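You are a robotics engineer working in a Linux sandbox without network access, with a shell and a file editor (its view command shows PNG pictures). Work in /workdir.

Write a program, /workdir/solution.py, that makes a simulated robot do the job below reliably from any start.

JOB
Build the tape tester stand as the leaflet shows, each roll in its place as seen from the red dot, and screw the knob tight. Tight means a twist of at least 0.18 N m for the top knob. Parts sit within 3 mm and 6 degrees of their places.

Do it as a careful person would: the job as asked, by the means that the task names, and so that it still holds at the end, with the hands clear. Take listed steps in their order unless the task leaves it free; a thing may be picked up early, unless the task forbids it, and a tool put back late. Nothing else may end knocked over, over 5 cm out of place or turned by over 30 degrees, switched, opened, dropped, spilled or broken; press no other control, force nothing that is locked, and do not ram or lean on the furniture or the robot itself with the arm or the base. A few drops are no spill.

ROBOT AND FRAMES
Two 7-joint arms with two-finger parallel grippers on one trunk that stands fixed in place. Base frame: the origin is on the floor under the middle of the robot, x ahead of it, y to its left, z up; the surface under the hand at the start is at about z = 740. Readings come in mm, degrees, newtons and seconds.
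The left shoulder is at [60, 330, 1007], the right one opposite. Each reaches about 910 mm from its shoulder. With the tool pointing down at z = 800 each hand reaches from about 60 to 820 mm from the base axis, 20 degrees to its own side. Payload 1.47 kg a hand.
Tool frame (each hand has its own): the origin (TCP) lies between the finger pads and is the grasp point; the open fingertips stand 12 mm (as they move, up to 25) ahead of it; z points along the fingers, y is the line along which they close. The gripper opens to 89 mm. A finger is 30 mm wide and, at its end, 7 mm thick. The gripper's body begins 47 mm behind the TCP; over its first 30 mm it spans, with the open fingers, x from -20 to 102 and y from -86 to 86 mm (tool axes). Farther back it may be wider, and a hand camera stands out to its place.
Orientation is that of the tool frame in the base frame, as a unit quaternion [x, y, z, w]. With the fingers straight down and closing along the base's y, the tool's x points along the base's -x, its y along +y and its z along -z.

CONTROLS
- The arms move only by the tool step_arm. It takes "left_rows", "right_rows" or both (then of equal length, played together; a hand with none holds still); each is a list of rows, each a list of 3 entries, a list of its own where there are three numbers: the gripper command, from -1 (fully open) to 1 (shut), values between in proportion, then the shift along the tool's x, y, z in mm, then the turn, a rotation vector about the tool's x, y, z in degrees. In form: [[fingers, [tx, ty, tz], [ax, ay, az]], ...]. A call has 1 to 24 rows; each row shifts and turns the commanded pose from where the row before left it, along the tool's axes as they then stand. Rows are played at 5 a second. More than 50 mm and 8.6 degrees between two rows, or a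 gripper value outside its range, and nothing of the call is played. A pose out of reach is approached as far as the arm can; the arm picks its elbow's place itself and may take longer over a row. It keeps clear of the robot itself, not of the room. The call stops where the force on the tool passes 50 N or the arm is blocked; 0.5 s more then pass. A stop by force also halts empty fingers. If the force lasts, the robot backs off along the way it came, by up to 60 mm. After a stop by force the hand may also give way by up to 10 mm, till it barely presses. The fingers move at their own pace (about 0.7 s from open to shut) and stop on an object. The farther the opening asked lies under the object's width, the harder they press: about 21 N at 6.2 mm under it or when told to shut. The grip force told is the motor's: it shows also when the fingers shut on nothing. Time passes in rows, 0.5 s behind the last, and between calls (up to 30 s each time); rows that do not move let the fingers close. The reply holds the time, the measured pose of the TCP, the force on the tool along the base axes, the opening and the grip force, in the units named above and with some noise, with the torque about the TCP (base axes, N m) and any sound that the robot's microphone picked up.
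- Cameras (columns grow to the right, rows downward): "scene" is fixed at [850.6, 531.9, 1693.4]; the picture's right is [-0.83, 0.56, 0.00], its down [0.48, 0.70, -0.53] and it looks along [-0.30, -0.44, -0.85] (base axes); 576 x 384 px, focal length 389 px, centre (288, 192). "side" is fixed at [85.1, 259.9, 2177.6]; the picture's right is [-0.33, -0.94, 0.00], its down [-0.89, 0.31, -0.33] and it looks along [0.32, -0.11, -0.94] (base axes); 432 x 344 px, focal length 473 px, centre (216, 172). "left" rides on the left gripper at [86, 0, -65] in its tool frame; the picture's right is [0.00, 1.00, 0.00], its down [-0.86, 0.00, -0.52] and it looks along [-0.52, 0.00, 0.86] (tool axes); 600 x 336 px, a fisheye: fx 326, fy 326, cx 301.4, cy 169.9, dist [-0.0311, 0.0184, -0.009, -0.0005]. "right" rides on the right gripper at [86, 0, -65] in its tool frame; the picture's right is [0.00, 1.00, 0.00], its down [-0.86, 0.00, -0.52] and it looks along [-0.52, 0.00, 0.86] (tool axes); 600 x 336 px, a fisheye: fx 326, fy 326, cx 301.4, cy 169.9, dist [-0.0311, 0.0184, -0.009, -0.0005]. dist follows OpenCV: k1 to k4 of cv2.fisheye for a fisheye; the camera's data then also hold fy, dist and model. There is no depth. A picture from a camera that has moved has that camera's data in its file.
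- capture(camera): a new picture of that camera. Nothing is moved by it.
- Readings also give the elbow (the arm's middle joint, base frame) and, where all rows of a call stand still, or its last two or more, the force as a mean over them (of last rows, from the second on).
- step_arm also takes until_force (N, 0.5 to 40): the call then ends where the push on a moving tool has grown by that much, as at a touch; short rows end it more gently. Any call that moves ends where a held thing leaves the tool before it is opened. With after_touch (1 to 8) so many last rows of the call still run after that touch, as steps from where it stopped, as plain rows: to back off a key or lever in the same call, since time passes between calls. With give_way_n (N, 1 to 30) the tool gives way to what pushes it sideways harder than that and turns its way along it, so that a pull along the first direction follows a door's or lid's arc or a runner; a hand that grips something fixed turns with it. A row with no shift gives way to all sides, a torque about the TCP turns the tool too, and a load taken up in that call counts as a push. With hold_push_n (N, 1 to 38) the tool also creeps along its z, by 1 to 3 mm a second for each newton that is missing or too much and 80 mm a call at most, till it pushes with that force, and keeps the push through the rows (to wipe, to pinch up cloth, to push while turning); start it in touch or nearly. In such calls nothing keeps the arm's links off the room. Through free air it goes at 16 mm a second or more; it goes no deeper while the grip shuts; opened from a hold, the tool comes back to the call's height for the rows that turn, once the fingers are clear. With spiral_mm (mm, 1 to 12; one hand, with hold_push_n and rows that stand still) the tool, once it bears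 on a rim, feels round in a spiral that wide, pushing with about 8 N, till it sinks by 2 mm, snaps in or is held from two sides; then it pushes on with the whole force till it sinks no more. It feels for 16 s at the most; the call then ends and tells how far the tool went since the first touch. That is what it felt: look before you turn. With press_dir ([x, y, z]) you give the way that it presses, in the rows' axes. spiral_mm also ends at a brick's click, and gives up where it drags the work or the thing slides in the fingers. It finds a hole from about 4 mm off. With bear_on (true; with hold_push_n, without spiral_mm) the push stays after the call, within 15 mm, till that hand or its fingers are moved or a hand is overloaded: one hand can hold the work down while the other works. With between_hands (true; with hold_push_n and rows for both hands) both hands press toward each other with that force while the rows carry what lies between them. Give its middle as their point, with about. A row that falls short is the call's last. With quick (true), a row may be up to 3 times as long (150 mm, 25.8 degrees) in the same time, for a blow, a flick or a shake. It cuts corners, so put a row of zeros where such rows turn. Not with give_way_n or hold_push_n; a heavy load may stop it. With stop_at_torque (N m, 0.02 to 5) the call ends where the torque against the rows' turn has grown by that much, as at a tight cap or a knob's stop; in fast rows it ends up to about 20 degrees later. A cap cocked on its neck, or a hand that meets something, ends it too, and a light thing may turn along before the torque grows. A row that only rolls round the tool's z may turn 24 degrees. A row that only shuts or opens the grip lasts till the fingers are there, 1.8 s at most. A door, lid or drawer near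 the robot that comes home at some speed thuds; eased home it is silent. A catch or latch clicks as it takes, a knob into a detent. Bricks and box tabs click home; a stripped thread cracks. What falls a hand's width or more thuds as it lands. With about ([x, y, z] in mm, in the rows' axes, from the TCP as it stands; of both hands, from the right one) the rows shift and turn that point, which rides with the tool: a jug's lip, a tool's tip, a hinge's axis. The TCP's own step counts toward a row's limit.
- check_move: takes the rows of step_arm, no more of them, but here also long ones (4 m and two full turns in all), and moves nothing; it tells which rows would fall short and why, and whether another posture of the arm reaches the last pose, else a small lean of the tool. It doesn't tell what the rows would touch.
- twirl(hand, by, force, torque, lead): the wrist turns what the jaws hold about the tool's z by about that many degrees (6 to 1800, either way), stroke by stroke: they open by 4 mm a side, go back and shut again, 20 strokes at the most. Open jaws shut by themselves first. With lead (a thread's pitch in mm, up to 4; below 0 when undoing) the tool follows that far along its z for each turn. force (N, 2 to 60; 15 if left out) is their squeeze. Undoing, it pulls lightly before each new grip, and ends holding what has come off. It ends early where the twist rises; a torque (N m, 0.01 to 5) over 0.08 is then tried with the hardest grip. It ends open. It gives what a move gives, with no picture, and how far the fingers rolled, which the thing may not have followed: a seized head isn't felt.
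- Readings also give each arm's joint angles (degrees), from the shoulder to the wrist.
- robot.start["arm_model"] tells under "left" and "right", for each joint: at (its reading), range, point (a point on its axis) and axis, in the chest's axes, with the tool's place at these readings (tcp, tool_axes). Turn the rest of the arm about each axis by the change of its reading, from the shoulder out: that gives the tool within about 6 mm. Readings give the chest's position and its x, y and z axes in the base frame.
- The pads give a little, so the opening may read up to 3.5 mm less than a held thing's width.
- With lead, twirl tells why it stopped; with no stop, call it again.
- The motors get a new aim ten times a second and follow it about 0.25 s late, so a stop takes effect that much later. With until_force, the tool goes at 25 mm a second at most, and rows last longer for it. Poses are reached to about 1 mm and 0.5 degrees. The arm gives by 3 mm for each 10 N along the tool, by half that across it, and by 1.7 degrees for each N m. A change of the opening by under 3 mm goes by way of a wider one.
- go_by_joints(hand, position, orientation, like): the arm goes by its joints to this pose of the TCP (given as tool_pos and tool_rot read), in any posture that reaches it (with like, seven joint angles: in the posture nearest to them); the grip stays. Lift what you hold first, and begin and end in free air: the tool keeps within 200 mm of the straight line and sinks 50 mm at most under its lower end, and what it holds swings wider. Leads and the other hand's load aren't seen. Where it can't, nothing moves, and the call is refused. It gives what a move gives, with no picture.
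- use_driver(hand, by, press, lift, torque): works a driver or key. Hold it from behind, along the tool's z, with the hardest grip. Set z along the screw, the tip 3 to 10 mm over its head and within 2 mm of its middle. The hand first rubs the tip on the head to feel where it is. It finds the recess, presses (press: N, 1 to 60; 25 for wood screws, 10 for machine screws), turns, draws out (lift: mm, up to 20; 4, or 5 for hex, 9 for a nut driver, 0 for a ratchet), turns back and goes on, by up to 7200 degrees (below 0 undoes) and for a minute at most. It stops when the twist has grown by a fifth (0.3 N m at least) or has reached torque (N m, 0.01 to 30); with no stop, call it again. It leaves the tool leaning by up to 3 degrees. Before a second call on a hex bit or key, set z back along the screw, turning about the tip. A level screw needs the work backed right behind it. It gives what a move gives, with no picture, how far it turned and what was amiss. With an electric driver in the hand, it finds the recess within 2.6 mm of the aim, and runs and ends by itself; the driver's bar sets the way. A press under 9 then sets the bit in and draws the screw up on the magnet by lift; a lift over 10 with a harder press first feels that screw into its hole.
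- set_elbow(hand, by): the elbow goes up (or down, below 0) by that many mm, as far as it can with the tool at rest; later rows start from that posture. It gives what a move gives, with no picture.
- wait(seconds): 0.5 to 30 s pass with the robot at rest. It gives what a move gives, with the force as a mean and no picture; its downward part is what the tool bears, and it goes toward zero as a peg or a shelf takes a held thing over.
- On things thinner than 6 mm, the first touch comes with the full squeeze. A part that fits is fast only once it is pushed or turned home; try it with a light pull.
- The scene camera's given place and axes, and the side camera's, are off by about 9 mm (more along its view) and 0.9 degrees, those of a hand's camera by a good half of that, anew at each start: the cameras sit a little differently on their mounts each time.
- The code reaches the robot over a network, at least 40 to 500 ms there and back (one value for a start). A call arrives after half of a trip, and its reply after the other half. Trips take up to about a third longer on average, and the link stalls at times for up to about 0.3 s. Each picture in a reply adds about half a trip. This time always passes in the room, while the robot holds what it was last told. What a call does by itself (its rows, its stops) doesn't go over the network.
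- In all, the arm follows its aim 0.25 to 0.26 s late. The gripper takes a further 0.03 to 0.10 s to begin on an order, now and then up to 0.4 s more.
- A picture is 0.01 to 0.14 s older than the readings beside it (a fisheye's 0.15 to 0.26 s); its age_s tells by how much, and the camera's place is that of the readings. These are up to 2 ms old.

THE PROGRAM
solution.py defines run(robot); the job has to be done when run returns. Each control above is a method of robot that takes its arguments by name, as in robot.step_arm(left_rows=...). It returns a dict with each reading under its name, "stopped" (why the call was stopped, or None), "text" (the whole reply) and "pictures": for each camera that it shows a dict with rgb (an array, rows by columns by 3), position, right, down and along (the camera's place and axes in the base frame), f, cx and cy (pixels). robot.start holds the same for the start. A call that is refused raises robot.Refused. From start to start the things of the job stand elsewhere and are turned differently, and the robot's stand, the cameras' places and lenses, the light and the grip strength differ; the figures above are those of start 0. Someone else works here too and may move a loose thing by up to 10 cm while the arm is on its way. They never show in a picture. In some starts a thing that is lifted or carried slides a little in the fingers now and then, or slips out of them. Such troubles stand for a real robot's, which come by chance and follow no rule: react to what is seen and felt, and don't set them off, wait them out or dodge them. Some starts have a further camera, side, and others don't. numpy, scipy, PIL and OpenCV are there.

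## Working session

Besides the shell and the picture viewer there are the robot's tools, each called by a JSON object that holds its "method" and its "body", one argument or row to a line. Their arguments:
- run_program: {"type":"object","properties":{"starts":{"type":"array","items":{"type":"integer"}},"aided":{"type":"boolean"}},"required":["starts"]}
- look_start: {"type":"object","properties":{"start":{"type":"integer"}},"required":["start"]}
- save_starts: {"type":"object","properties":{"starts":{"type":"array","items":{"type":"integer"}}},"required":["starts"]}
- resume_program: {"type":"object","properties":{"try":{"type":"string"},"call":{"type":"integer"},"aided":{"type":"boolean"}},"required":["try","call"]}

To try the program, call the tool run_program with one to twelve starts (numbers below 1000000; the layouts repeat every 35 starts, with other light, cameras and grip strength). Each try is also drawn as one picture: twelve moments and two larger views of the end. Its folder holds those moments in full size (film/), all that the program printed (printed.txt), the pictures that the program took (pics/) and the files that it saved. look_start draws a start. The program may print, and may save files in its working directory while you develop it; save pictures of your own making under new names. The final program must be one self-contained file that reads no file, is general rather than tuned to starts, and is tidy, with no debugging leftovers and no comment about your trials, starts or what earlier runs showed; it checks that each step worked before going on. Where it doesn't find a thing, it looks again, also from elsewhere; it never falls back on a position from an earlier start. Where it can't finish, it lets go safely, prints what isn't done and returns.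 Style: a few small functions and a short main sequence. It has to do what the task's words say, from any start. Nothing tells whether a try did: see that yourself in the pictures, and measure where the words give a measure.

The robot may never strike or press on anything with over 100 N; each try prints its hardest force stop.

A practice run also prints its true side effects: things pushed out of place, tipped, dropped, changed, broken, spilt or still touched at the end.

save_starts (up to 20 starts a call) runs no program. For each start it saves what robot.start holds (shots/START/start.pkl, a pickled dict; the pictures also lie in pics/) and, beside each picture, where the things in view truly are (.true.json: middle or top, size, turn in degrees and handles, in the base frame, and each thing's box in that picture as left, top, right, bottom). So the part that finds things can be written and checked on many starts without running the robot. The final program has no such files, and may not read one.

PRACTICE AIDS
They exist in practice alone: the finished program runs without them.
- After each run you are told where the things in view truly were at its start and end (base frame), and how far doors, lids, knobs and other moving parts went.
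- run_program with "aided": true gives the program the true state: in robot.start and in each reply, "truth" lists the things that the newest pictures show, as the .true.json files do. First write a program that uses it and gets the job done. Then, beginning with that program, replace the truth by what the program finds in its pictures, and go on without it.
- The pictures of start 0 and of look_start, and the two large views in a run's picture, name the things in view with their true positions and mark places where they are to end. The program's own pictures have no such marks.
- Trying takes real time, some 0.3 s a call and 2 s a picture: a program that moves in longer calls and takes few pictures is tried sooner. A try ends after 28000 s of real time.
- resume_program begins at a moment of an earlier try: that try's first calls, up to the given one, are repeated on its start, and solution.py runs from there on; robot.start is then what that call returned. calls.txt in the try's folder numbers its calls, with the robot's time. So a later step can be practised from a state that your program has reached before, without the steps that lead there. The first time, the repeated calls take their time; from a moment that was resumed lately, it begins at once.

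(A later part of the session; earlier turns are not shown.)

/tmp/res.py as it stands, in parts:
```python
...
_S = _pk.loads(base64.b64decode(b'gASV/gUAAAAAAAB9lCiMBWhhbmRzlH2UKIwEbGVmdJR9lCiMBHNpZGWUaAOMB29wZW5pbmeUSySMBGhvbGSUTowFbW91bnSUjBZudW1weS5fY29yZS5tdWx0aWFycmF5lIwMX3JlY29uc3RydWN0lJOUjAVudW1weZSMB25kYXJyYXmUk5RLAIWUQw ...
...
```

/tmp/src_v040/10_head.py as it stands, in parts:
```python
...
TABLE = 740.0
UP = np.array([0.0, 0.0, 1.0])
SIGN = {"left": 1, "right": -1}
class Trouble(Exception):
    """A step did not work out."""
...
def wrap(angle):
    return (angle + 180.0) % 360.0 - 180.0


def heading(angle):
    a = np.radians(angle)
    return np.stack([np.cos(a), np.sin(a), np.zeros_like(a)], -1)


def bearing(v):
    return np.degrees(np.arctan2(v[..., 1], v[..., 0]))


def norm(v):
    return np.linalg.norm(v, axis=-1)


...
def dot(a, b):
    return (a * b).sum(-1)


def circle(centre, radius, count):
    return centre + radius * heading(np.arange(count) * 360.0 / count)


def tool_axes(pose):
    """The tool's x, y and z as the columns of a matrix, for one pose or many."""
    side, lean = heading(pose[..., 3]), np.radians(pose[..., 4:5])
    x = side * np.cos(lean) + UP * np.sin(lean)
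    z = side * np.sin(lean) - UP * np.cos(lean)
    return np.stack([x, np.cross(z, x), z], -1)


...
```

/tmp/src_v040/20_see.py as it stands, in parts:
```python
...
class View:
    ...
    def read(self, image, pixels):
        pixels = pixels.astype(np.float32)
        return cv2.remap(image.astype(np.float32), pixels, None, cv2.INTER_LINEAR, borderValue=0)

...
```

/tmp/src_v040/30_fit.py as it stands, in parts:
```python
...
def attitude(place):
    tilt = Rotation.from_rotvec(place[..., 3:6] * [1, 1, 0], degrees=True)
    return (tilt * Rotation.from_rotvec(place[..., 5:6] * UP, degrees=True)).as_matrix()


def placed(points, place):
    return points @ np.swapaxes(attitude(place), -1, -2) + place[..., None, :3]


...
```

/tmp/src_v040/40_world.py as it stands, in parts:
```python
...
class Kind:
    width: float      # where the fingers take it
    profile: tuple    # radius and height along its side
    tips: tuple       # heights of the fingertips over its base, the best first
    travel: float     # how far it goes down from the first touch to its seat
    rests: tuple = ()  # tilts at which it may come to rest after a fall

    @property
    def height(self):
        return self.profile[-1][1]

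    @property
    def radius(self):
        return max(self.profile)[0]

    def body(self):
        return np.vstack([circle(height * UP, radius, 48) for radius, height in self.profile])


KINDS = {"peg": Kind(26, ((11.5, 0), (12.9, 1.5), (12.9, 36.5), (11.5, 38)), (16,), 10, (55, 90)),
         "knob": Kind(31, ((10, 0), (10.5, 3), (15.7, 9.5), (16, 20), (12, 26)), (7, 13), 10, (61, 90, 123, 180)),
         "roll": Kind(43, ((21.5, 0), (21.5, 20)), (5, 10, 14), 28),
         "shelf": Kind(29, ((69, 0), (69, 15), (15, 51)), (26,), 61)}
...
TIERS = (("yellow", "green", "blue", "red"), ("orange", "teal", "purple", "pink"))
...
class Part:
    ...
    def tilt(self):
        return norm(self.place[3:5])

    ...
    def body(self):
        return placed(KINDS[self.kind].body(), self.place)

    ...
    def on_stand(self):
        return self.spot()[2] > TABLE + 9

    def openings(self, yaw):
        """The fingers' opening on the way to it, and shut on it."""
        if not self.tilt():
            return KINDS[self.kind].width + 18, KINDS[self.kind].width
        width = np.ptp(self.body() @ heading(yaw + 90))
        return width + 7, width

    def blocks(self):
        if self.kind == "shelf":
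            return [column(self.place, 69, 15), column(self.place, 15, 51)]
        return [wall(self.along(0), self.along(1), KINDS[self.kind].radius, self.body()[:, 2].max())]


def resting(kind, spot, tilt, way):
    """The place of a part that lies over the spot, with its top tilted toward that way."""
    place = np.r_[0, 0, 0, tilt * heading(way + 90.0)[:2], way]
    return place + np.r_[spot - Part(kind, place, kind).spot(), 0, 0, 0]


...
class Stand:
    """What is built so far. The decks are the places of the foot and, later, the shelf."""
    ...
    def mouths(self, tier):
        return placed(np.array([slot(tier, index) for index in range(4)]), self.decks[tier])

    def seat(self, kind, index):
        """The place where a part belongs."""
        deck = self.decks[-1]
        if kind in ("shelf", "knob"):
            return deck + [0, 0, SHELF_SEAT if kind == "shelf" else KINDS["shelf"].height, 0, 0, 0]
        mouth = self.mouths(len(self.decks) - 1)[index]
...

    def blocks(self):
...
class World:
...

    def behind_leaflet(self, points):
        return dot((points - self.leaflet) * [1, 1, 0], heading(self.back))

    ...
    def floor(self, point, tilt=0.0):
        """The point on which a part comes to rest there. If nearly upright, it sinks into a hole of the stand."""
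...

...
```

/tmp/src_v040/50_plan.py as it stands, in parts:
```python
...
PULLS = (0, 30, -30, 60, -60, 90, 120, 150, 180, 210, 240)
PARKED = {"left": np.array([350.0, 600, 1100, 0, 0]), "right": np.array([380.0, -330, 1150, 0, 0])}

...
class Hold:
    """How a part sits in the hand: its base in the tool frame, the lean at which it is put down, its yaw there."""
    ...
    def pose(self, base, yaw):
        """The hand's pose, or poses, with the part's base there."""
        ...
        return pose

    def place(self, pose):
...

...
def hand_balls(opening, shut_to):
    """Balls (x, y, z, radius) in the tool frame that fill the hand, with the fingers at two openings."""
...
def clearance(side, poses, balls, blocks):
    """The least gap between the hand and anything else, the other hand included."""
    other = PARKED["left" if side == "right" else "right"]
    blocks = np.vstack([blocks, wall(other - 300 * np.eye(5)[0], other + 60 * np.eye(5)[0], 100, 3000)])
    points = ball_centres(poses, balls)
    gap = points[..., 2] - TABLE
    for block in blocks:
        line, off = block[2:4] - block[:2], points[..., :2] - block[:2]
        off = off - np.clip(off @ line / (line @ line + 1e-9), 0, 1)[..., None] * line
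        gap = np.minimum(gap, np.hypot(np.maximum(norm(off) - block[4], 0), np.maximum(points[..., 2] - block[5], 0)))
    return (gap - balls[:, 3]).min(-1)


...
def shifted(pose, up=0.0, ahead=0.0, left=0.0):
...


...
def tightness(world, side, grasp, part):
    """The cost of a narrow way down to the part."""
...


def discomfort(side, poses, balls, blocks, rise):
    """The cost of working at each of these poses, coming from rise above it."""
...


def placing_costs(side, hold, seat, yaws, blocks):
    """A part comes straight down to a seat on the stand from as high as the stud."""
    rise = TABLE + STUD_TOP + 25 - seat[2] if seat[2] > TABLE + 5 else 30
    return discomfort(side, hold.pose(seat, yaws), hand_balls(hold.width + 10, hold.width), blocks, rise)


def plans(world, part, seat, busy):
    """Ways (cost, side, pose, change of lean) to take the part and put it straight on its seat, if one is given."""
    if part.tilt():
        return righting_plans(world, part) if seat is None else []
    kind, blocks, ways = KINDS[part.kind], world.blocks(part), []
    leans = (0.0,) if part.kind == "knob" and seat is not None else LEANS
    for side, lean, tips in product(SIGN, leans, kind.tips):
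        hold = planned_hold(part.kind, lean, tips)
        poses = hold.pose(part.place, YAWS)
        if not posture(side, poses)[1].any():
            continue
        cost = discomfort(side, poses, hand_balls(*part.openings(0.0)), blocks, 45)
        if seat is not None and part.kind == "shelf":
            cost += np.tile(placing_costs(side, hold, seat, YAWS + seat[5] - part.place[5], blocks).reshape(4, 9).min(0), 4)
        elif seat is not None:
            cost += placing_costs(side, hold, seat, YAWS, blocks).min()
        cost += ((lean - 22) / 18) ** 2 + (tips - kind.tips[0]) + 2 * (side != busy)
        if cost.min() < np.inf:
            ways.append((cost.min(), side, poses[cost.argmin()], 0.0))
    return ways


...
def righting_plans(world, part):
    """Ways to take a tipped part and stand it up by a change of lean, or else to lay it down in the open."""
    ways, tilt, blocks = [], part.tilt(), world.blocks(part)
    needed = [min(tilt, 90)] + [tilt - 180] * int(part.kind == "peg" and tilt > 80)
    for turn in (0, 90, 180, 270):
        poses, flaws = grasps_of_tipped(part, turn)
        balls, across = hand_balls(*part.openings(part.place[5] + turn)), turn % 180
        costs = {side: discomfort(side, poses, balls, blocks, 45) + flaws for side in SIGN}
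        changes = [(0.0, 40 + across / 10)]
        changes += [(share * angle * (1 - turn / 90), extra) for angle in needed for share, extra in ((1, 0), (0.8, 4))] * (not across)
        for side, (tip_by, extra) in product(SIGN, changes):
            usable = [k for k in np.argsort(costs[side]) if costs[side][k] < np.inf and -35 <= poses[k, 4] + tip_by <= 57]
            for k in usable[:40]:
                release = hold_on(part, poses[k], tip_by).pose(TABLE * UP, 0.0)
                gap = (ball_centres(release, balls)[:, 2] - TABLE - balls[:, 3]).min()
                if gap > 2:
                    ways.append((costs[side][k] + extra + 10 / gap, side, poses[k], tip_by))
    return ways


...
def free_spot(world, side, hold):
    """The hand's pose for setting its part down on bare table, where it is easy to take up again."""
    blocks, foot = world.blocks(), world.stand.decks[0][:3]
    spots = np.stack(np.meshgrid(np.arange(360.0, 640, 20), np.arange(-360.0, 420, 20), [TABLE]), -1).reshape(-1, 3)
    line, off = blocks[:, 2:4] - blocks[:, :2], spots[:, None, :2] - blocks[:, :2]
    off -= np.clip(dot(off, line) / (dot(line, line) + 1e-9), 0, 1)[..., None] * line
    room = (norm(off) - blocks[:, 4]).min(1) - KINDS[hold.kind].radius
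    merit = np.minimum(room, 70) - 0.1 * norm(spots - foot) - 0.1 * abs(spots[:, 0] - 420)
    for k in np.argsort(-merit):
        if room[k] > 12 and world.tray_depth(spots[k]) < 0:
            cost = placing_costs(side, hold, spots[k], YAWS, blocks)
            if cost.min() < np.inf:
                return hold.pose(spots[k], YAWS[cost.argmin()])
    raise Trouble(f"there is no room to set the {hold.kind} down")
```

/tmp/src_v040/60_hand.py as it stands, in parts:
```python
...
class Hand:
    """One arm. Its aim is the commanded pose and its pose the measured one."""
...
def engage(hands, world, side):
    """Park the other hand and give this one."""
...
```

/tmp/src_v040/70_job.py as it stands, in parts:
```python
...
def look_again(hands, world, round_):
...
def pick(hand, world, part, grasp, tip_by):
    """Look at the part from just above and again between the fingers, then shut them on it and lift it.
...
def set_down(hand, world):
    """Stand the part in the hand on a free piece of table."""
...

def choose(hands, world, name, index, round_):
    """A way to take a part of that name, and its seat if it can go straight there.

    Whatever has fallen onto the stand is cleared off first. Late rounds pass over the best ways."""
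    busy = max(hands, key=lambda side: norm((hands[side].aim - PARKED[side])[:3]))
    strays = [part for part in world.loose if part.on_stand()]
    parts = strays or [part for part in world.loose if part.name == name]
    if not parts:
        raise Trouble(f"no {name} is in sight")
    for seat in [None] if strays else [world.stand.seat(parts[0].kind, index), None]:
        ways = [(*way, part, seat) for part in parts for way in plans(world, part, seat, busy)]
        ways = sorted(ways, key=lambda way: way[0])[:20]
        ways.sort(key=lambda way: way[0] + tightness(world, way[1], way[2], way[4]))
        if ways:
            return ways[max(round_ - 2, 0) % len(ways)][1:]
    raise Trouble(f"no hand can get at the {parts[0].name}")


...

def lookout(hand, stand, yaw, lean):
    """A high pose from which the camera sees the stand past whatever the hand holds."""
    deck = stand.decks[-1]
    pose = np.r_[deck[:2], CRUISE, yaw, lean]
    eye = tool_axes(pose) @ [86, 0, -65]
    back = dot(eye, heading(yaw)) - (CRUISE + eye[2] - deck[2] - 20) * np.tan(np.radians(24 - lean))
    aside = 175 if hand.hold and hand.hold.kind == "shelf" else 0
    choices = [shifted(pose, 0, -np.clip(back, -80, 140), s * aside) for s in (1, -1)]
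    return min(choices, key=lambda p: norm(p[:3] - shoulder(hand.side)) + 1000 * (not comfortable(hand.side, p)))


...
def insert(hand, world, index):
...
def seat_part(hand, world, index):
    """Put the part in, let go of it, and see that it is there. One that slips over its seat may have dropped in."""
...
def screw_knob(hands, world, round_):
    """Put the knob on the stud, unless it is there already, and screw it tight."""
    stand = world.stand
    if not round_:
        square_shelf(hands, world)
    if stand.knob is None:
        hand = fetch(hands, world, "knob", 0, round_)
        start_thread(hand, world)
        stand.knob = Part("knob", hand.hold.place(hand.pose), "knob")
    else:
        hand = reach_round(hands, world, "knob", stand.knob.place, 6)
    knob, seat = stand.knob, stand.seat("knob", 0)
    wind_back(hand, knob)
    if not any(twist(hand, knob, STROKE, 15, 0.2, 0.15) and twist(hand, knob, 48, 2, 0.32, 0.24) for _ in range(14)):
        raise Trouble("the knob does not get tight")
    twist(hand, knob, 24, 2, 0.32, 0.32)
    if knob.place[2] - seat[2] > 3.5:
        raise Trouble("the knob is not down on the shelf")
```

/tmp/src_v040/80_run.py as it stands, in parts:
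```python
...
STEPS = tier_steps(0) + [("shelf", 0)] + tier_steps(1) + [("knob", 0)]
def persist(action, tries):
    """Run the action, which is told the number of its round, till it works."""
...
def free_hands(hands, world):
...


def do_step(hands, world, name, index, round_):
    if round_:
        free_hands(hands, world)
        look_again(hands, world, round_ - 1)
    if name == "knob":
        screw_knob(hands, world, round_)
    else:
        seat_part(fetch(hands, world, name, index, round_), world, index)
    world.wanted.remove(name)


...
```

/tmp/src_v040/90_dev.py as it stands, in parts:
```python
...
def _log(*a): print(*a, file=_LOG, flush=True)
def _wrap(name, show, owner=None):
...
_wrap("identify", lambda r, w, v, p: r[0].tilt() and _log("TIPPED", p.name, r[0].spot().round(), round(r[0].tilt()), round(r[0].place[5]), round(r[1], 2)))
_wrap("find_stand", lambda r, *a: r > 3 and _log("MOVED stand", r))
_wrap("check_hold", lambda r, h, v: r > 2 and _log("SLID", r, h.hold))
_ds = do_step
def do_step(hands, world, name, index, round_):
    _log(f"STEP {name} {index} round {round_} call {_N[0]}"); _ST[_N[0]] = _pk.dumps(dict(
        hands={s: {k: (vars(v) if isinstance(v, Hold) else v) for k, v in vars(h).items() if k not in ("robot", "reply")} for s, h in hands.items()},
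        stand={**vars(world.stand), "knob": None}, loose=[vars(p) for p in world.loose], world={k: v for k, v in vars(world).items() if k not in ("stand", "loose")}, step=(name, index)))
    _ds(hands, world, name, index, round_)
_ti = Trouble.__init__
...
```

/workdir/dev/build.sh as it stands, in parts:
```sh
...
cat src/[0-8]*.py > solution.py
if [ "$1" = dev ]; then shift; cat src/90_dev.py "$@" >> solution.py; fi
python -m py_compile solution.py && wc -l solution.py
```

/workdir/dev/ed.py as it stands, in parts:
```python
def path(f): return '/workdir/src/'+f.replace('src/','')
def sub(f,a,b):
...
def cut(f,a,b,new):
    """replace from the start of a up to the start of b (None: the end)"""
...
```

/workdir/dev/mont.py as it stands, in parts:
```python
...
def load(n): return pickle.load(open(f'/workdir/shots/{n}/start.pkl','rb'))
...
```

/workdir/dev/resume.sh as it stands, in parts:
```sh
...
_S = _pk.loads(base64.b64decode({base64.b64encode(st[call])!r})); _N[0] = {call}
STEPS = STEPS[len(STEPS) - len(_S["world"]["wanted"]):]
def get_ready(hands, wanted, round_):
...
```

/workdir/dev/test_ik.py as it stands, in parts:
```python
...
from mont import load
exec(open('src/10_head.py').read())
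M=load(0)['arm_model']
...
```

View /workdir/view/a.png

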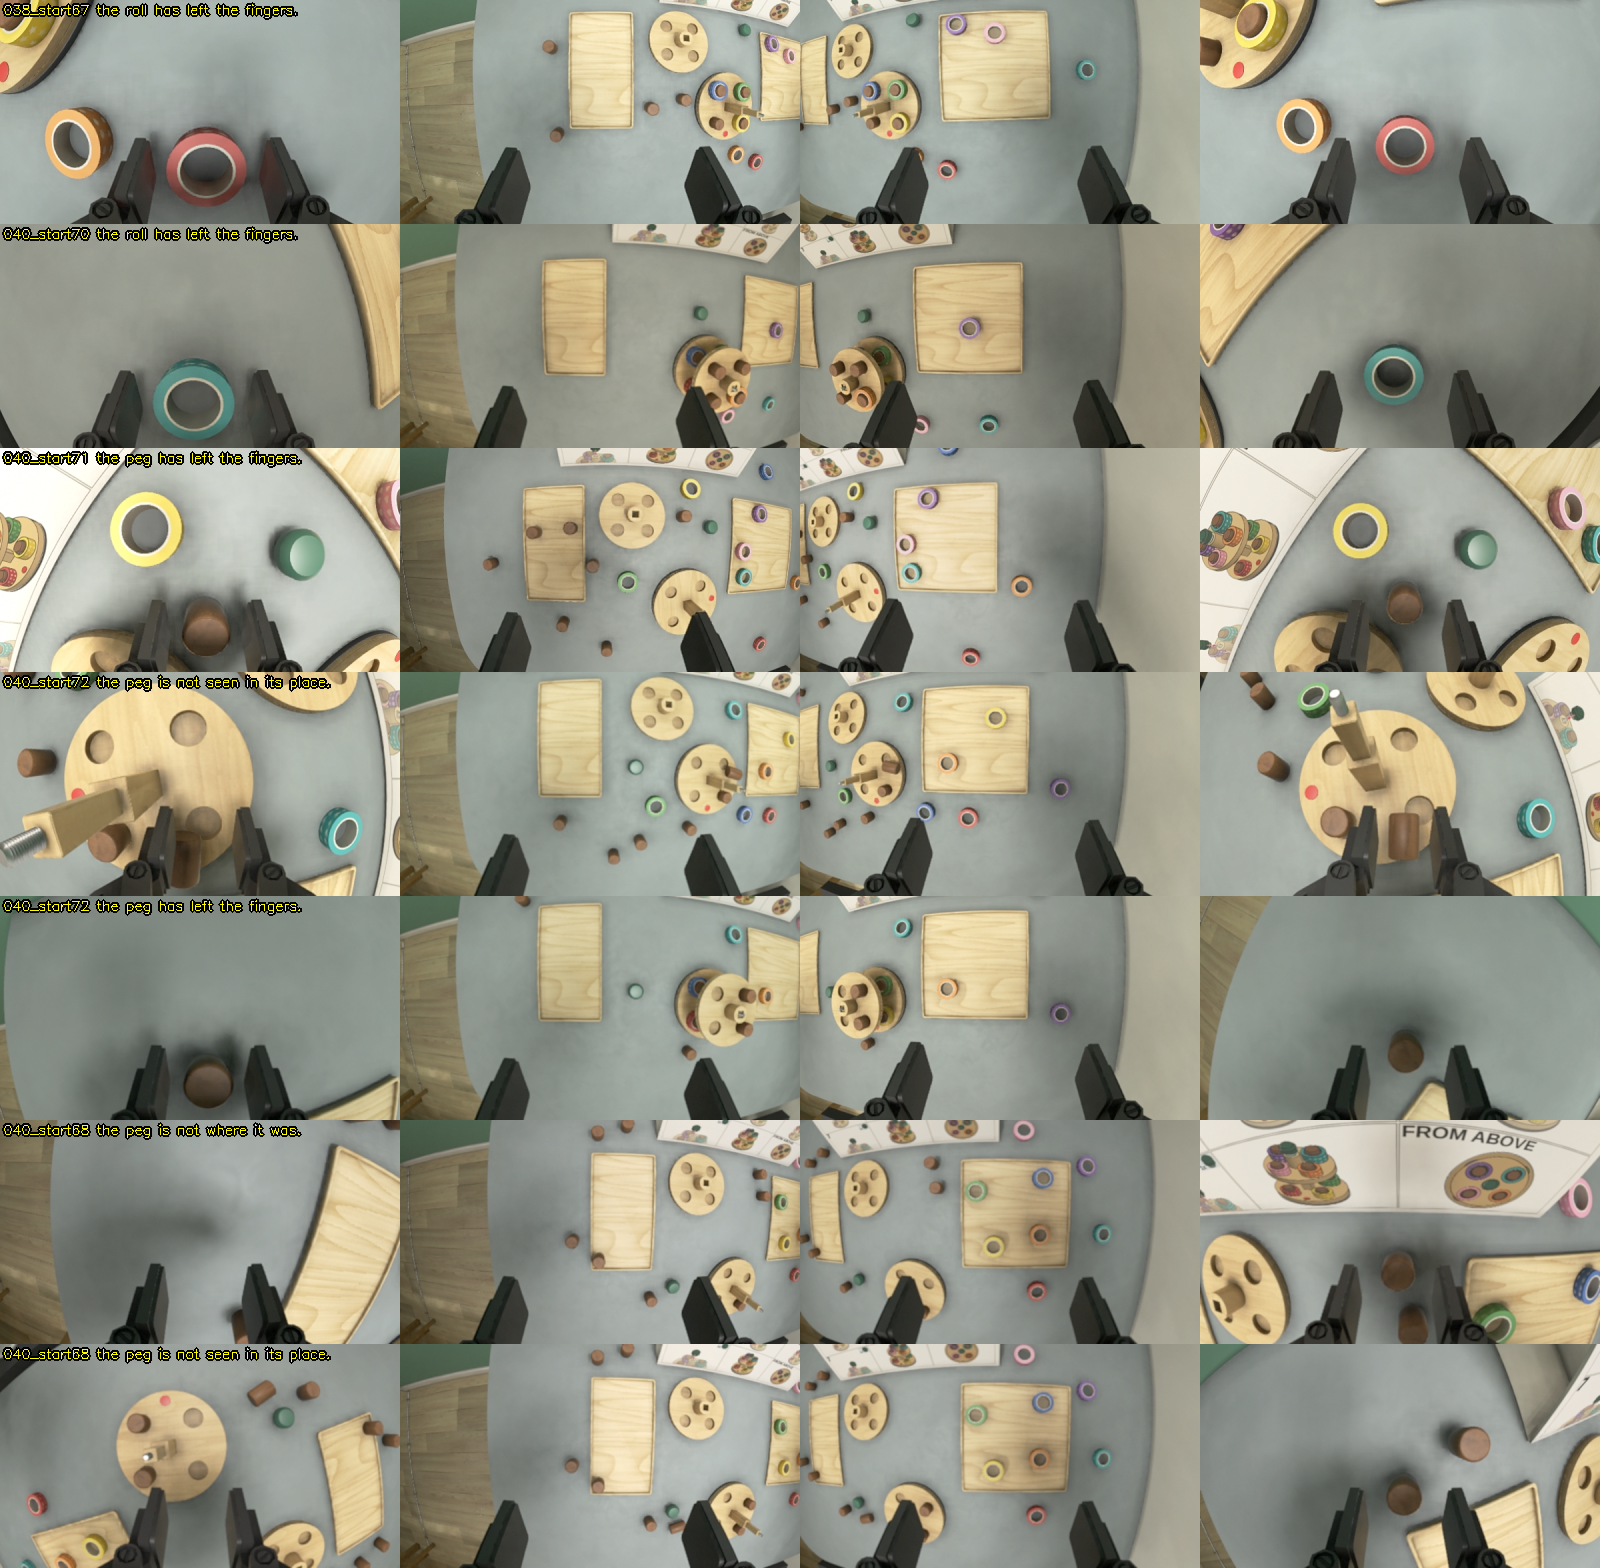

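```bash
cd /workdir && nproc && cat > dev/t_cover2.py <<'E'
exec(open('/workdir/dev/base.py').read())
from multiprocessing import Pool
import copy
ST=[pickle.loads(min(pickle.load(open(f,'rb')).items())[1]) for f in sorted(glob.glob('/workdir/runs/03[04]*/states.pkl'))]
def mkworld(S):
    W=dict(S["world"]); names=W.pop("wanted",None)
    f=World.__dataclass_fields__
    if "wanted" in f: W["wanted"]=names
    else: W["todo"]=list(STEPS)
    return World(**W, stand=Stand(**S["stand"]), loose=[Part(**p) for p in S["loose"]])
def scene(seed,upright=False):
    r=np.random.default_rng(seed); w=mkworld(copy.deepcopy(ST[r.integers(len(ST))])); tier=int(r.integers(2)); n=int(r.integers(4))
    if tier:
        w.stand.pegs[0].extend(range(4)); w.stand.rolls[0].extend(range(4)); w.stand.decks.append(w.stand.seat('shelf',0))
        w.loose=[p for p in w.loose if p.kind!='shelf' and p.name not in TIERS[0]]
    w.stand.pegs[tier].extend(range(n)); deck=w.stand.decks[-1]; R=(72,63)[tier]
    def mk(spot,way): return Part('peg',resting('peg',w.floor(spot,90),0 if upright else 90,way),'peg')
    def ok(p):
        pts=placed(np.vstack([circle(h*UP,12.7,24) for h in np.linspace(0,38,14)]),p.place); loc=(pts-deck[:3])@attitude(deck)
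        good=(abs(loc[:,:2]).max(1).min()>9) if tier==0 else norm(loc[:,:2]).min()>14.6
        return good and all(norm((pts-w.stand.mouths(tier)[i])[:,:2]).min()>13 for i in range(n))
    while True:
        spot=deck[:3]+R*np.sqrt(r.uniform())*heading(r.uniform(0,360)); way=r.uniform(0,360)
        if not ok(mk(spot,way)): continue
        if r.uniform()<0.5 and not upright:
            d=heading(way+90)
            while ok(mk(spot+d,way)) and norm((spot-deck[:3])[:2])<R+1: spot=spot+d
            if norm((spot-deck[:3])[:2])>R: continue
        break
    p=mk(spot,way); w.loose.append(p)
    return w,p,tier,n
def hidden_share(w,p,pose):
    """share of the part's body that the post / boss hides from the camera"""
    eye=pose[:3]+tool_axes(pose)@[86,0,-65]; pts=p.body(); foot=w.stand.decks[0]
    ray=pts[:,None]+np.linspace(0,1,60)[:,None]*(eye-pts)[:,None]; loc=(ray-foot[:3])@attitude(foot); h=loc[...,2]; m=abs(loc[...,:2]).max(-1)
    hit=((h<94)&(m<9))|((h<141)&(m<6))|((h<155)&(norm(loc[...,:2])<3))
    if len(w.stand.decks)>1: hit|=(h<145)&(norm(loc[...,:2])<14.6)
    return hit.any(1).mean()
def case(a):
    w,p,tier,n=scene(*a); deck=w.stand.decks[-1]; spot=p.spot(); t=time.time()
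    try: side,pose,tip,part,seat=choose({s:type('H',(),dict(aim=PARKED[s]))() for s in SIGN},w,'peg',n,0) if 'wanted' in World.__dataclass_fields__ else choose({s:type('H',(),dict(aim=PARKED[s]))() for s in SIGN},w,0)
    except Trouble: pose=None
    hid=None if pose is None else round(max(hidden_share(w,part,pose),hidden_share(w,part,shifted(pose,45))),2)
    return a[0],tier,n,round(norm((spot-deck[:3])[:2])),round(abs(wrap(2*(p.place[5]-bearing(spot-deck[:3])))/2)),hid,None if pose is None else (round(pose[4]),round(tip),part is p),time.time()-t
if __name__=='__main__':
    for up_ in (False,True):
        t=time.time(); N=int(sys.argv[1])//(1+up_)
        with Pool(2) as P: R=P.map(case,[(k,up_) for k in range(N)])
        bad=[r[:5] for r in R if r[6] is None]; blind=[r[:7] for r in R if r[6] and r[5]>0.3]
        print('upright' if up_ else 'lying','no plan',len(bad),'blind',len(blind),'of',len(R),'lay down',sum(bool(r[6]) and r[6][1]==0 for r in R),'other part first',sum(bool(r[6]) and not r[6][2] for r in R),'t',round(time.time()-t),'max t',round(max(r[7] for r in R),1)); print(' bad',bad[:40]); print(' blind',blind[:30])
E
OMP_NUM_THREADS=1 python dev/t_cover2.py 300
```

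```text
2multiprocessing.pool.RemoteTraceback: 
"""
Traceback (most recent call last):
  File "/workdir/dev/t_cover2.py", line 40, in case
    w,p,tier,n=scene(*a); deck=w.stand.decks[-1]; spot=p.spot(); t=time.time()
               ~~~~~^^^^
  File "/workdir/dev/t_cover2.py", line 12, in scene
    r=np.random.default_rng(seed); w=mkworld(copy.deepcopy(ST[r.integers(len(ST))])); tier=int(r.integers(2)); n=int(r.integers(4))
                                     ~~~~~~~^^^^^^^^^^^^^^^^^^^^^^^^^^^^^^^^^^^^^^^^
  File "/workdir/dev/t_cover2.py", line 10, in mkworld
    return World(**W, stand=Stand(**S["stand"]), loose=[Part(**p) for p in S["loose"]])
TypeError: World.__init__() got an unexpected keyword argument 'right_wall'
"""

The above exception was the direct cause of the following exception:

Traceback (most recent call last):
  File "/workdir/dev/t_cover2.py", line 48, in <module>
    with Pool(2) as P: R=P.map(case,[(k,up_) for k in range(N)])
                         ~~~~~^^^^^^^^^^^^^^^^^^^^^^^^^^^^^^^^^^
TypeError: World.__init__() got an unexpected keyword argument 'right_wall'
```

```bash
cd /workdir && sed -i 's/W=dict(S\["world"\]); names=W.pop("wanted",None)/W=dict(S["world"]); names=W.pop("wanted",None); W["right_limit"]=W.pop("right_wall",W.get("right_limit",-460))/' dev/t_cover2.py && OMP_NUM_THREADS=1 python dev/t_cover2.py 300
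```

```text
Still running in the background as job /tmp/bash_jobs.1000/8c7047730f99 (pid 12189).
```

```bash
cd /workdir; J=/tmp/bash_jobs.1000/8c7047730f99; cat $J/rc 2>/dev/null; cat $J/stdout $J/stderr; ps aux | grep t_cover | head; md5sum solution.py
```

```text
0
lying no plan 24 blind 8 of 300 lay down 61 other part first 0 t 606 max t 6.2
 bad [(14, 1, 2, 50, 50), (51, 1, 3, 53, 68), (56, 1, 1, 28, 77), (57, 1, 3, 42, 24), (63, 1, 3, 41, 5), (64, 1, 3, 47, 15), (67, 0, 2, 45, 4), (94, 0, 3, 40, 10), (107, 1, 3, 47, 18), (135, 1, 3, 28, 79), (169, 0, 2, 49, 1), (172, 0, 2, 45, 53), (183, 1, 3, 48, 33), (185, 0, 3, 26, 67), (188, 0, 3, 23, 79), (212, 1, 3, 36, 6), (223, 1, 2, 46, 32), (230, 0, 3, 46, 21), (232, 1, 3, 40, 15), (235, 0, 3, 34, 25), (244, 0, 2, 26, 68), (264, 0, 2, 44, 14), (277, 1, 3, 42, 20), (279, 0, 2, 36, 3)]
 blind [(52, 1, 1, 45, 16, np.float64(0.52), (-27, 72, True)), (109, 1, 1, 29, 78, np.float64(0.34), (-3, 0, True)), (147, 1, 1, 28, 81, np.float64(0.34), (-3, 0, True)), (178, 1, 0, 31, 62, np.float64(0.38), (-3, 0, True)), (181, 1, 3, 38, 86, np.float64(0.76), (-31, 0, True)), (194, 1, 0, 62, 1, np.float64(1.0), (-35, 90, True)), (200, 1, 0, 30, 72, np.float64(0.37), (-3, 0, True)), (294, 1, 0, 50, 6, np.float64(1.0), (-35, 90, True))]
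upright no plan 11 blind 7 of 150 lay down 139 other part first 0 t 114 max t 2.5
 bad [(14, 1, 2, 47, 17), (20, 0, 1, 25, 41), (25, 0, 3, 32, 73), (44, 0, 3, 46, 70), (51, 1, 3, 32, 23), (63, 1, 3, 28, 70), (73, 0, 3, 37, 85), (94, 0, 3, 40, 10), (107, 1, 3, 45, 88), (136, 0, 2, 30, 76), (139, 0, 3, 27, 45)]
 blind [(19, 0, 1, 38, 90, np.float64(0.67), (12, 0, True)), (34, 0, 0, 35, 60, np.float64(0.91), (12, 0, True)), (77, 1, 2, 31, 6, np.float64(0.5), (0, 0, True)), (95, 1, 0, 30, 11, np.float64(0.5), (0, 0, True)), (103, 0, 0, 31, 1, np.float64(1.0), (12, 0, True)), (130, 0, 1, 40, 55, np.float64(0.5), (12, 0, True)), (149, 0, 3, 34, 79, np.float64(0.88), (12, 0, True))]
agent    12223  0.0  0.0   4320  2680 ?        S    01:33   0:00 grep t_cover
fd32b870529e31e6f3809ae6bb7b68cd  solution.py
```

```bash
cd /workdir && cat dev/ed.py && grep -n "wanted" src/*.py && grep -n "86, 0, -65" src/*.py
```

```text
def path(f): return '/workdir/src/'+f.replace('src/','')
def sub(f,a,b):
    f=path(f); s=open(f).read(); assert s.count(a)==1,(f,s.count(a),a); open(f,'w').write(s.replace(a,b))
def cut(f,a,b,new):
    """replace from the start of a up to the start of b (None: the end)"""
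    f=path(f); s=open(f).read(); i=s.index(a); j=len(s) if b is None else s.index(b,i+1); open(f,'w').write(s[:i]+new+s[j:])
src/40_world.py:128:    wanted: list
src/40_world.py:231:    """Give each roll the wanted colour that it is most like."""
src/40_world.py:246:    """Fill in the trays and the upright parts that are still wanted. Gives what may be parts but doesn't fit."""
src/40_world.py:249:    shelves = peaks(cells, like["shelf"] * free, 0.65, 100)[:"shelf" in world.wanted]
src/40_world.py:265:        colours = [name for name in world.wanted if name in TAPES]
src/40_world.py:266:        world.loose += name_rolls(views, found, colours) if kind == "roll" else found[:world.wanted.count(kind)]
src/40_world.py:294:        return [other.name for other in world.loose].count(part.name) < world.wanted.count(part.name)
src/70_job.py:45:def get_ready(hands, wanted, round_):
src/70_job.py:52:    world = World(Stand([np.r_[feet[0], 0, 0, 0]]), wanted, leaflet=leaflet, back=back)
src/70_job.py:83:    stand.knob = knob_on_stud(stand, views) if world.wanted == ["knob"] else None
src/80_run.py:36:    world.wanted.remove(name)
src/80_run.py:41:    wanted, world = [name for name, _ in STEPS], None
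src/80_run.py:43:        world = persist(partial(get_ready, hands, wanted), 4)
src/80_run.py:48:        print("Not done:", ", ".join(wanted))
src/70_job.py:202:    eye = tool_axes(pose) @ [86, 0, -65]
```

```bash
cd /workdir && cat dev/x_recover.py; echo ------; cat dev/x_one.py; echo ------; cat dev/x_flip.py; echo -----; cat dev/sumr.sh; cat dev/check.py; ls runs | sed 's/_.*//' | uniq | tr '\n' ' '
```

```text
# dev: begin with a survey, put tipped parts right first, stop after one step
_gr = get_ready
def get_ready(hands, wanted, round_):
    w = _gr(hands, wanted, round_); look_again(hands, w, 0); return w
_ff = find_fallen
def find_fallen(world, views, suspects):
    _ff(world, views, suspects)
    for p in world.loose:
        if p.kind == "peg" and not p.tilt():
            r, q = identify(world, best_views(views, p.spot())[:3], p)
            if r.tilt(): p.place = r.place
_os = Part.on_stand
Part.on_stand = lambda p: _os(p) or p.tilt() > 0
_ds2 = do_step
def do_step(*a):
    _ds2(*a); raise SystemExit
------

# dev: begin with a survey, stop after one step
_gr = get_ready
def get_ready(hands, wanted, round_):
    w = _gr(hands, wanted, round_); look_again(hands, w, 0); return w
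_ds2 = do_step
def do_step(*a):
    _ds2(*a); raise SystemExit
------

# dev: first turn the knob over, then let the program put it right
_gr = get_ready
def get_ready(hands, wanted, round_):
    w = _gr(hands, wanted, round_); look_again(hands, w, 0); return w
import inspect as _in
exec(_in.getsource(righting_plans).replace("def righting_plans", "def _wrong").replace("[min(tilt, 90)]", "[max(tilt - 180, -90)]"))
_right = righting_plans; _over = [False]
def righting_plans(world, part):
    _over[0] |= part.tilt() > 160
    return (_right if _over[0] else _wrong)(world, part)
def start_thread(hand, world): raise SystemExit
-----
#!/bin/bash
# sumr.sh RUN : one line of troubles per start
for d in /workdir/runs/$1*; do echo "== $(basename $d) grip $(grep -m1 -o "w 2[56][0-9.]*/[123][0-9.]*" $d/log.txt | cut -d/ -f2) spirals $(grep -c spiral_mm $d/log.txt) $(grep END $d/log.txt)"; awk '/^STEP/{s=$2" "$3" r"$5} /^(TROUBLE|SLID|MOVED|VIA|TIPPED|Traceback)|heard/{t=$0; if (t ~ /heard/) {sub(/.*heard/,"heard",t)}; printf "  %d[%s] %s;", NR, s, substr(t,1,48)} END{print ""}' $d/log.txt | sed 's/TROUBLE //g'; done
"""check.py FILE: lines 'start foot(x y yaw) shelf(x y yaw) yellow green blue red orange teal (purple) pink (x y each)' -> errors against the foot"""
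import sys,numpy as np
for l in open(sys.argv[1]):
    v=[float(x) for x in l.replace(',',' ').split()]; f=np.array(v[1:3]); yaw=v[3]; r=np.reshape(v[7:],(-1,2))
    want=[(50.8,0),(50.8,1),(50.8,2),(50.8,3),(43.75,0),(43.75,1),(43.75,3)]
    e=[np.linalg.norm(p-f-rho*np.array([np.cos(a),np.sin(a)])) for p,(rho,k) in zip(r,want) for a in [np.radians(yaw-45+90*k)] if p.any()]
    print(int(v[0]),'worst roll %.1f mm'%max(e),'shelf %.1f mm'%np.linalg.norm(v[4:6]-f),'%d deg'%((v[6]-yaw+45)%90-45))
003 004 005 006 007 008 009 010 011 012 013 014 015 016 017 018 019 020 021 022 023 024 025 026 027 028 029 030 031 032 033 034 035 036 037 038 039 040 
```

```bash
cd /workdir && python - <<'E'
import sys; sys.path.insert(0,'dev')
from ed import *
sub('10_head.py','''def circle(centre''','''def apart(points, start, end):
    """How far the points are from the line between start and end, as seen from above."""
    line, off = end[..., :2] - start[..., :2], points[..., :2] - start[..., :2]
    return norm(off - np.clip(dot(off, line) / (dot(line, line) + 1e-9), 0, 1)[..., None] * line)


def circle(centre''')
sub('40_world.py','''    wanted: list
''','''    todo: list                   # the steps that are left, each a part's name and its slot
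''')
sub('40_world.py','''    def behind_leaflet(self''','''    @property
    def wanted(self):
        return [name for name, _ in self.todo]

    def behind_leaflet(self''')
sub('40_world.py','''        if not self.tilt():
            return KINDS[self.kind].width + 18, KINDS[self.kind].width
        width = np.ptp(self.body() @ heading(yaw + 90))
        return width + 7, width
''','''        width = np.ptp(self.body() @ heading(yaw + 90)) if self.tilt() else KINDS[self.kind].width
        return width + (7 if self.tilt() or self.on_stand() else 18), width
''')
sub('50_plan.py','''PARKED = ''','''LENS = np.array([86.0, 0, -65])
PARKED = ''')
sub('70_job.py','@ [86, 0, -65]','@ LENS')
sub('50_plan.py','''        line, off = block[2:4] - block[:2], points[..., :2] - block[:2]
        off = off - np.clip(off @ line / (line @ line + 1e-9), 0, 1)[..., None] * line
        gap = np.minimum(gap, np.hypot(np.maximum(norm(off) - block[4], 0), np.maximum(points[..., 2] - block[5], 0)))
''','''        beside, over = apart(points, block, block[2:]) - block[4], points[..., 2] - block[5]
        gap = np.minimum(gap, np.hypot(np.maximum(beside, 0), np.maximum(over, 0)))
''')
sub('50_plan.py','''    line, off = blocks[:, 2:4] - blocks[:, :2], spots[:, None, :2] - blocks[:, :2]
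    off -= np.clip(dot(off, line) / (dot(line, line) + 1e-9), 0, 1)[..., None] * line
    room = (norm(off) - blocks[:, 4]).min(1) - KINDS[hold.kind].radius
''','''    room = (apart(spots[:, None], blocks, blocks[:, 2:]) - blocks[:, 4]).min(1) - KINDS[hold.kind].radius
''')
sub('50_plan.py','''def placing_costs(''','''def blindness(world, poses, part):
    """The cost of having the post between the hand's camera and the part."""
    miss = apart(world.stand.decks[0], part.spot(), poses[..., :3] + tool_axes(poses) @ LENS)
    return np.where(miss < 13, np.inf, 3 * np.maximum(28 - miss, 0))


def placing_costs(''')
sub('50_plan.py','''        cost = discomfort(side, poses, hand_balls(*part.openings(0.0)), blocks, 45)
''','''        cost = discomfort(side, poses, hand_balls(*part.openings(0.0)), blocks, 45) + blindness(world, poses, part)
''')
sub('50_plan.py','''        costs = {side: discomfort(side, poses, balls, blocks, 45) + flaws for side in SIGN}
''','''        costs = {side: discomfort(side, poses, balls, blocks, 45) + blindness(world, poses, part) + flaws for side in SIGN}
''')
sub('70_job.py','def get_ready(hands, wanted, round_):','def get_ready(hands, todo, round_):')
sub('70_job.py',']), wanted, leaflet',']), todo, leaflet')
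cut('70_job.py','def choose(','def lookout(','''def make_room(world, stray):
    """Give up the seated peg nearest to a fallen part, so that it is cleared off and put in anew."""
    stand, tier = world.stand, len(world.stand.decks) - 1
    index = min(stand.pegs[tier], key=lambda k: norm(stand.mouths(tier)[k] - stray.spot()))
    stand.pegs[tier].remove(index)
    world.loose.append(Part("peg", stand.seat("peg", index), "peg"))
    world.todo.insert(1, ("peg", index))


def choose(hands, world, round_):
    """A way to take the next step's part, and its seat if it can go straight there.

    Whatever has fallen onto the stand is cleared off first. Late rounds pass over the best ways."""
    (name, index), stand = world.todo[0], world.stand
    busy = max(hands, key=lambda side: norm((hands[side].aim - PARKED[side])[:3]))
    strays = [part for part in world.loose if part.on_stand()]
    parts = strays or [part for part in world.loose if part.name == name]
    if not parts:
        raise Trouble(f"no {name} is in sight")
    for seat in [None] if strays else [stand.seat(parts[0].kind, index), None]:
        ways = [(*way, part, seat) for part in parts for way in plans(world, part, seat, busy)]
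        ways = sorted(ways, key=lambda way: way[0])[:20]
        ways.sort(key=lambda way: way[0] + tightness(world, way[1], way[2], way[4]))
        if ways:
            return ways[max(round_ - 2, 0) % len(ways)][1:]
    if strays and name == "peg" and stand.pegs[len(stand.decks) - 1]:
        make_room(world, strays[0])
        return choose(hands, world, round_)
    raise Trouble(f"no hand can get at the {parts[0].name}")


def fetch(hands, world, round_):
    """Take up the next step's part so that it can go to its seat, by way of the table if need be."""
    for _ in range(12):
        side, grasp, tip_by, part, seat = choose(hands, world, round_)
        hand = engage(hands, world, side)
        if pick(hand, world, part, grasp, tip_by):
            if seat is not None:
                return hand
            world.loose.append(replace(part, place=set_down(hand, world)))
    raise Trouble(f"the {part.name} can't be taken so that it fits")


''')
sub('70_job.py','fetch(hands, world, "knob", 0, round_)','fetch(hands, world, round_)')
cut('80_run.py','def do_step(',None,'''def do_step(hands, world, round_):
    name, index = world.todo[0]
    if round_:
        free_hands(hands, world)
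        look_again(hands, world, round_ - 1)
    if name == "knob":
        screw_knob(hands, world, round_)
    else:
        seat_part(fetch(hands, world, round_), world, index)
    del world.todo[0]


def run(robot):
    hands = {side: Hand(robot, side) for side in SIGN}
    todo, world = list(STEPS), None
    try:
        world = persist(partial(get_ready, hands, todo), 4)
        while todo:
            persist(partial(do_step, hands, world), 10)
        print("The stand is built and the knob is tight.")
    except Trouble:
        print("Not done:", ", ".join(name for name, _ in todo))
    if world:
        with suppress(Trouble):
            free_hands(hands, world)
            engage(hands, world, None)
''')
sub('90_dev.py','''def do_step(hands, world, name, index, round_):
''','''def do_step(hands, world, round_):
    name, index = world.todo[0]
''')
sub('90_dev.py','_ds(hands, world, name, index, round_)','_ds(hands, world, round_)')
sub('90_dev.py','''_wrap("find_stand"''','''_wrap("make_room", lambda r, w, p: _log("VIA make room", w.todo[1]))
_wrap("find_stand"''')
s=open('dev/resume.sh').read()
a=s.index('STEPS = STEPS[len'); b=s.index("''')")
s=s[:a]+'''_W = dict(_S["world"]); _W["right_limit"] = _W.pop("right_wall", _W.get("right_limit"))
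STEPS = _W.pop("todo") if "todo" in _W else STEPS[len(STEPS) - len(_W.pop("wanted")):]
def get_ready(hands, todo, round_):
    for s, h in hands.items():
        vars(h).update(_S["hands"][s]); h.hold = h.hold and Hold(**h.hold)
    return World(**_W, todo=todo, stand=Stand(**_S["stand"]), loose=[Part(**p) for p in _S["loose"]])
'''+s[b:]
open('dev/resume.sh','w').write(s)

s=open('dev/t_cover2.py').read()
a=s.index('def case(a):')
s=s[:a]+'''_cl=clearance
def clearance(side,poses,balls,blocks):
    c=poses.reshape(-1,5)[:,:3]; m=c.mean(0); r=norm((c-m)[:,:2]).max()
    keep=(apart(m,blocks,blocks[:,2:])-blocks[:,4]<r+330)&((blocks[:,5]>TABLE+45)|(apart(m,blocks,blocks[:,2:])-blocks[:,4]<r+130))
    return _cl(side,poses,balls,blocks[keep])
def case(a):
    w,p,tier,n=scene(*a); deck=w.stand.decks[-1]; spot=p.spot(); t=time.time(); w.todo=[('peg',n)]; first=0
    H={s:type('H',(),dict(aim=PARKED[s]))() for s in SIGN}
    try:
        while True:
            side,pose,tip,part,seat=choose(H,w,0)
            if part is p: break
            w.loose.remove(part); first+=1
    except Trouble: pose=None
    hid=None if pose is None else round(float(max(hidden_share(w,part,pose),hidden_share(w,part,shifted(pose,45)))),2)
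    return a[0],tier,n,round(norm((spot-deck[:3])[:2])),round(abs(wrap(2*(p.place[5]-bearing(spot-deck[:3])))/2)),hid,None if pose is None else (round(pose[4]),round(tip),first),time.time()-t
if __name__=='__main__':
    for up_ in (False,True):
        t=time.time(); N=int(sys.argv[1])//(1+up_)
        with Pool(2) as P: R=P.map(case,[(k,up_) for k in range(N)],chunksize=4)
        bad=[r[:5] for r in R if r[6] is None]; blind=[r[:7] for r in R if r[6] and r[5]>0.3]
        print('upright' if up_ else 'lying','no plan',len(bad),'blind',len(blind),'of',len(R),'lay down',sum(bool(r[6]) and r[6][1]==0 for r in R),'pegs out first',np.bincount([r[6][2] for r in R if r[6]]),'t',round(time.time()-t),'max t',round(max(r[7] for r in R),1)); print(' bad',bad[:40]); print(' blind',blind[:30],flush=True)
'''
open('dev/t_cover2.py','w').write(s)
E
OMP_NUM_THREADS=1 timeout 570 python dev/t_cover2.py 300
```

```text
(no output)
```

```bash
cd /workdir && pkill -f t_cover2; cat > /tmp/prof.py <<'E'
import sys; sys.argv=['x','0']
__name__='m'
exec(open('/workdir/dev/t_cover2.py').read())
import cProfile,pstats
cProfile.run('print([case((k,False)) for k in (0,1,14)])','/tmp/p.out')
pstats.Stats('/tmp/p.out').sort_stats('cumtime').print_stats(22)
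E
OMP_NUM_THREADS=1 python /tmp/prof.py | cut -c1-170
```

```text
[(0, 1, 2, 60, 44, 0.0, (57, -90, 0), 5.270368576049805), (1, 1, 3, 47, 81, 0.0, (57, -90, 0), 5.136120080947876), (14, 1, 2, 50, 50, 0.0, (-19, 0, 1), 14.765717506408691
Wed Dec 23 01:44:33 2026    /tmp/p.out

         3691872 function calls (3691135 primitive calls) in 25.225 seconds

   Ordered by: cumulative time
   List reduced from 204 to 22 due to restriction <22>

   ncalls  tottime  percall  cumtime  percall filename:lineno(function)
        1    0.000    0.000   25.226   25.226 {built-in method builtins.exec}
        1    0.000    0.000   25.226   25.226 <string>:1(<module>)
        3    0.000    0.000   25.226    8.409 <string>:44(case)
      6/4    0.003    0.001   25.155    6.289 /workdir/src/70_job.py:177(choose)
      174    0.013    0.000   19.371    0.111 <string>:40(clearance)
      174    3.405    0.020   19.319    0.111 /workdir/src/50_plan.py:74(clearance)
     6497    5.783    0.001   15.761    0.002 /workdir/src/10_head.py:63(apart)
       10    0.003    0.000   15.350    1.535 /workdir/src/50_plan.py:134(plans)
        6    0.052    0.009   14.257    2.376 /workdir/src/50_plan.py:167(righting_plans)
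      112    0.005    0.000   10.826    0.097 /workdir/src/50_plan.py:115(discomfort)
        6    0.000    0.000    9.764    1.627 {method 'sort' of 'list' objects}
       62    0.000    0.000    9.763    0.157 /workdir/src/70_job.py:190(<lambda>)
       62    0.002    0.000    9.763    0.157 /workdir/src/50_plan.py:109(tightness)
       62    0.013    0.000    9.713    0.157 /workdir/src/50_plan.py:96(way_up)
    46135    7.662    0.000    7.662    0.000 {method 'reduce' of 'numpy.ufunc' objects}
    17956    1.556    0.000    5.416    0.000 /workdir/src/10_head.py:59(dot)
    21461    0.078    0.000    4.638    0.000 /workdir/src/10_head.py:51(norm)
    17956    0.035    0.000    3.859    0.000 {method 'sum' of 'numpy.ndarray' objects}
       24    0.025    0.001    3.244    0.135 /workdir/src/50_plan.py:156(grasps_of_tipped)
    18126    0.200    0.000    3.156    0.000 /workdir/src/50_plan.py:22(pose)
```

```bash
cd /workdir && python - <<'E'
import sys; sys.path.insert(0,'dev')
from ed import *
sub('10_head.py','''    line, off = end[..., :2] - start[..., :2], points[..., :2] - start[..., :2]
    return norm(off - np.clip(dot(off, line) / (dot(line, line) + 1e-9), 0, 1)[..., None] * line)
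''','''    x, y, dx, dy = (p[..., k] - start[..., k] for p in (points, end) for k in (0, 1))
    share = np.clip((x * dx + y * dy) / (dx * dx + dy * dy + 1e-9), 0, 1)
    return np.sqrt((x - share * dx) ** 2 + (y - share * dy) ** 2)
''')
E
OMP_NUM_THREADS=1 python /tmp/prof.py | cut -c1-170 | head -20; (OMP_NUM_THREADS=1 nohup python dev/t_cover2.py 300 > /tmp/cov1.txt 2>&1 &) ; sleep 500; cat /tmp/cov1.txt
```

```text
[(0, 1, 2, 60, 44, 0.0, (57, -90, 0), 1.5393855571746826), (1, 1, 3, 47, 81, 0.0, (57, -90, 0), 2.521291732788086), (14, 1, 2, 50, 50, 0.0, (-19, 0, 1), 5.326318025588989
Wed Dec 23 01:44:53 2026    /tmp/p.out

         3613908 function calls (3613171 primitive calls) in 9.433 seconds

   Ordered by: cumulative time
   List reduced from 205 to 22 due to restriction <22>

   ncalls  tottime  percall  cumtime  percall filename:lineno(function)
        1    0.000    0.000    9.434    9.434 {built-in method builtins.exec}
        1    0.000    0.000    9.434    9.434 <string>:1(<module>)
        3    0.000    0.000    9.434    3.145 <string>:44(case)
      6/4    0.001    0.000    9.371    2.343 /workdir/src/70_job.py:177(choose)
       10    0.002    0.000    6.284    0.628 /workdir/src/50_plan.py:134(plans)
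        6    0.045    0.007    5.692    0.949 /workdir/src/50_plan.py:167(righting_plans)
      174    0.009    0.000    4.807    0.028 <string>:40(clearance)
      174    2.630    0.015    4.772    0.027 /workdir/src/50_plan.py:74(clearance)
        6    0.000    0.000    3.065    0.511 {method 'sort' of 'list' objects}
       62    0.000    0.000    3.065    0.049 /workdir/src/70_job.py:190(<lambda>)
       62    0.001    0.000    3.064    0.049 /workdir/src/50_plan.py:109(tightness)
lying no plan 5 blind 0 of 300 lay down 71 pegs out first [276  18   1] t 275 max t 5.9
 bad [(51, 1, 3, 53, 68), (212, 1, 3, 36, 6), (235, 0, 3, 34, 25), (244, 0, 2, 26, 68), (277, 1, 3, 42, 20)]
 blind []
upright no plan 1 blind 0 of 150 lay down 149 pegs out first [142   7] t 53 max t 2.9
 bad [(139, 0, 3, 27, 45)]
 blind []
```

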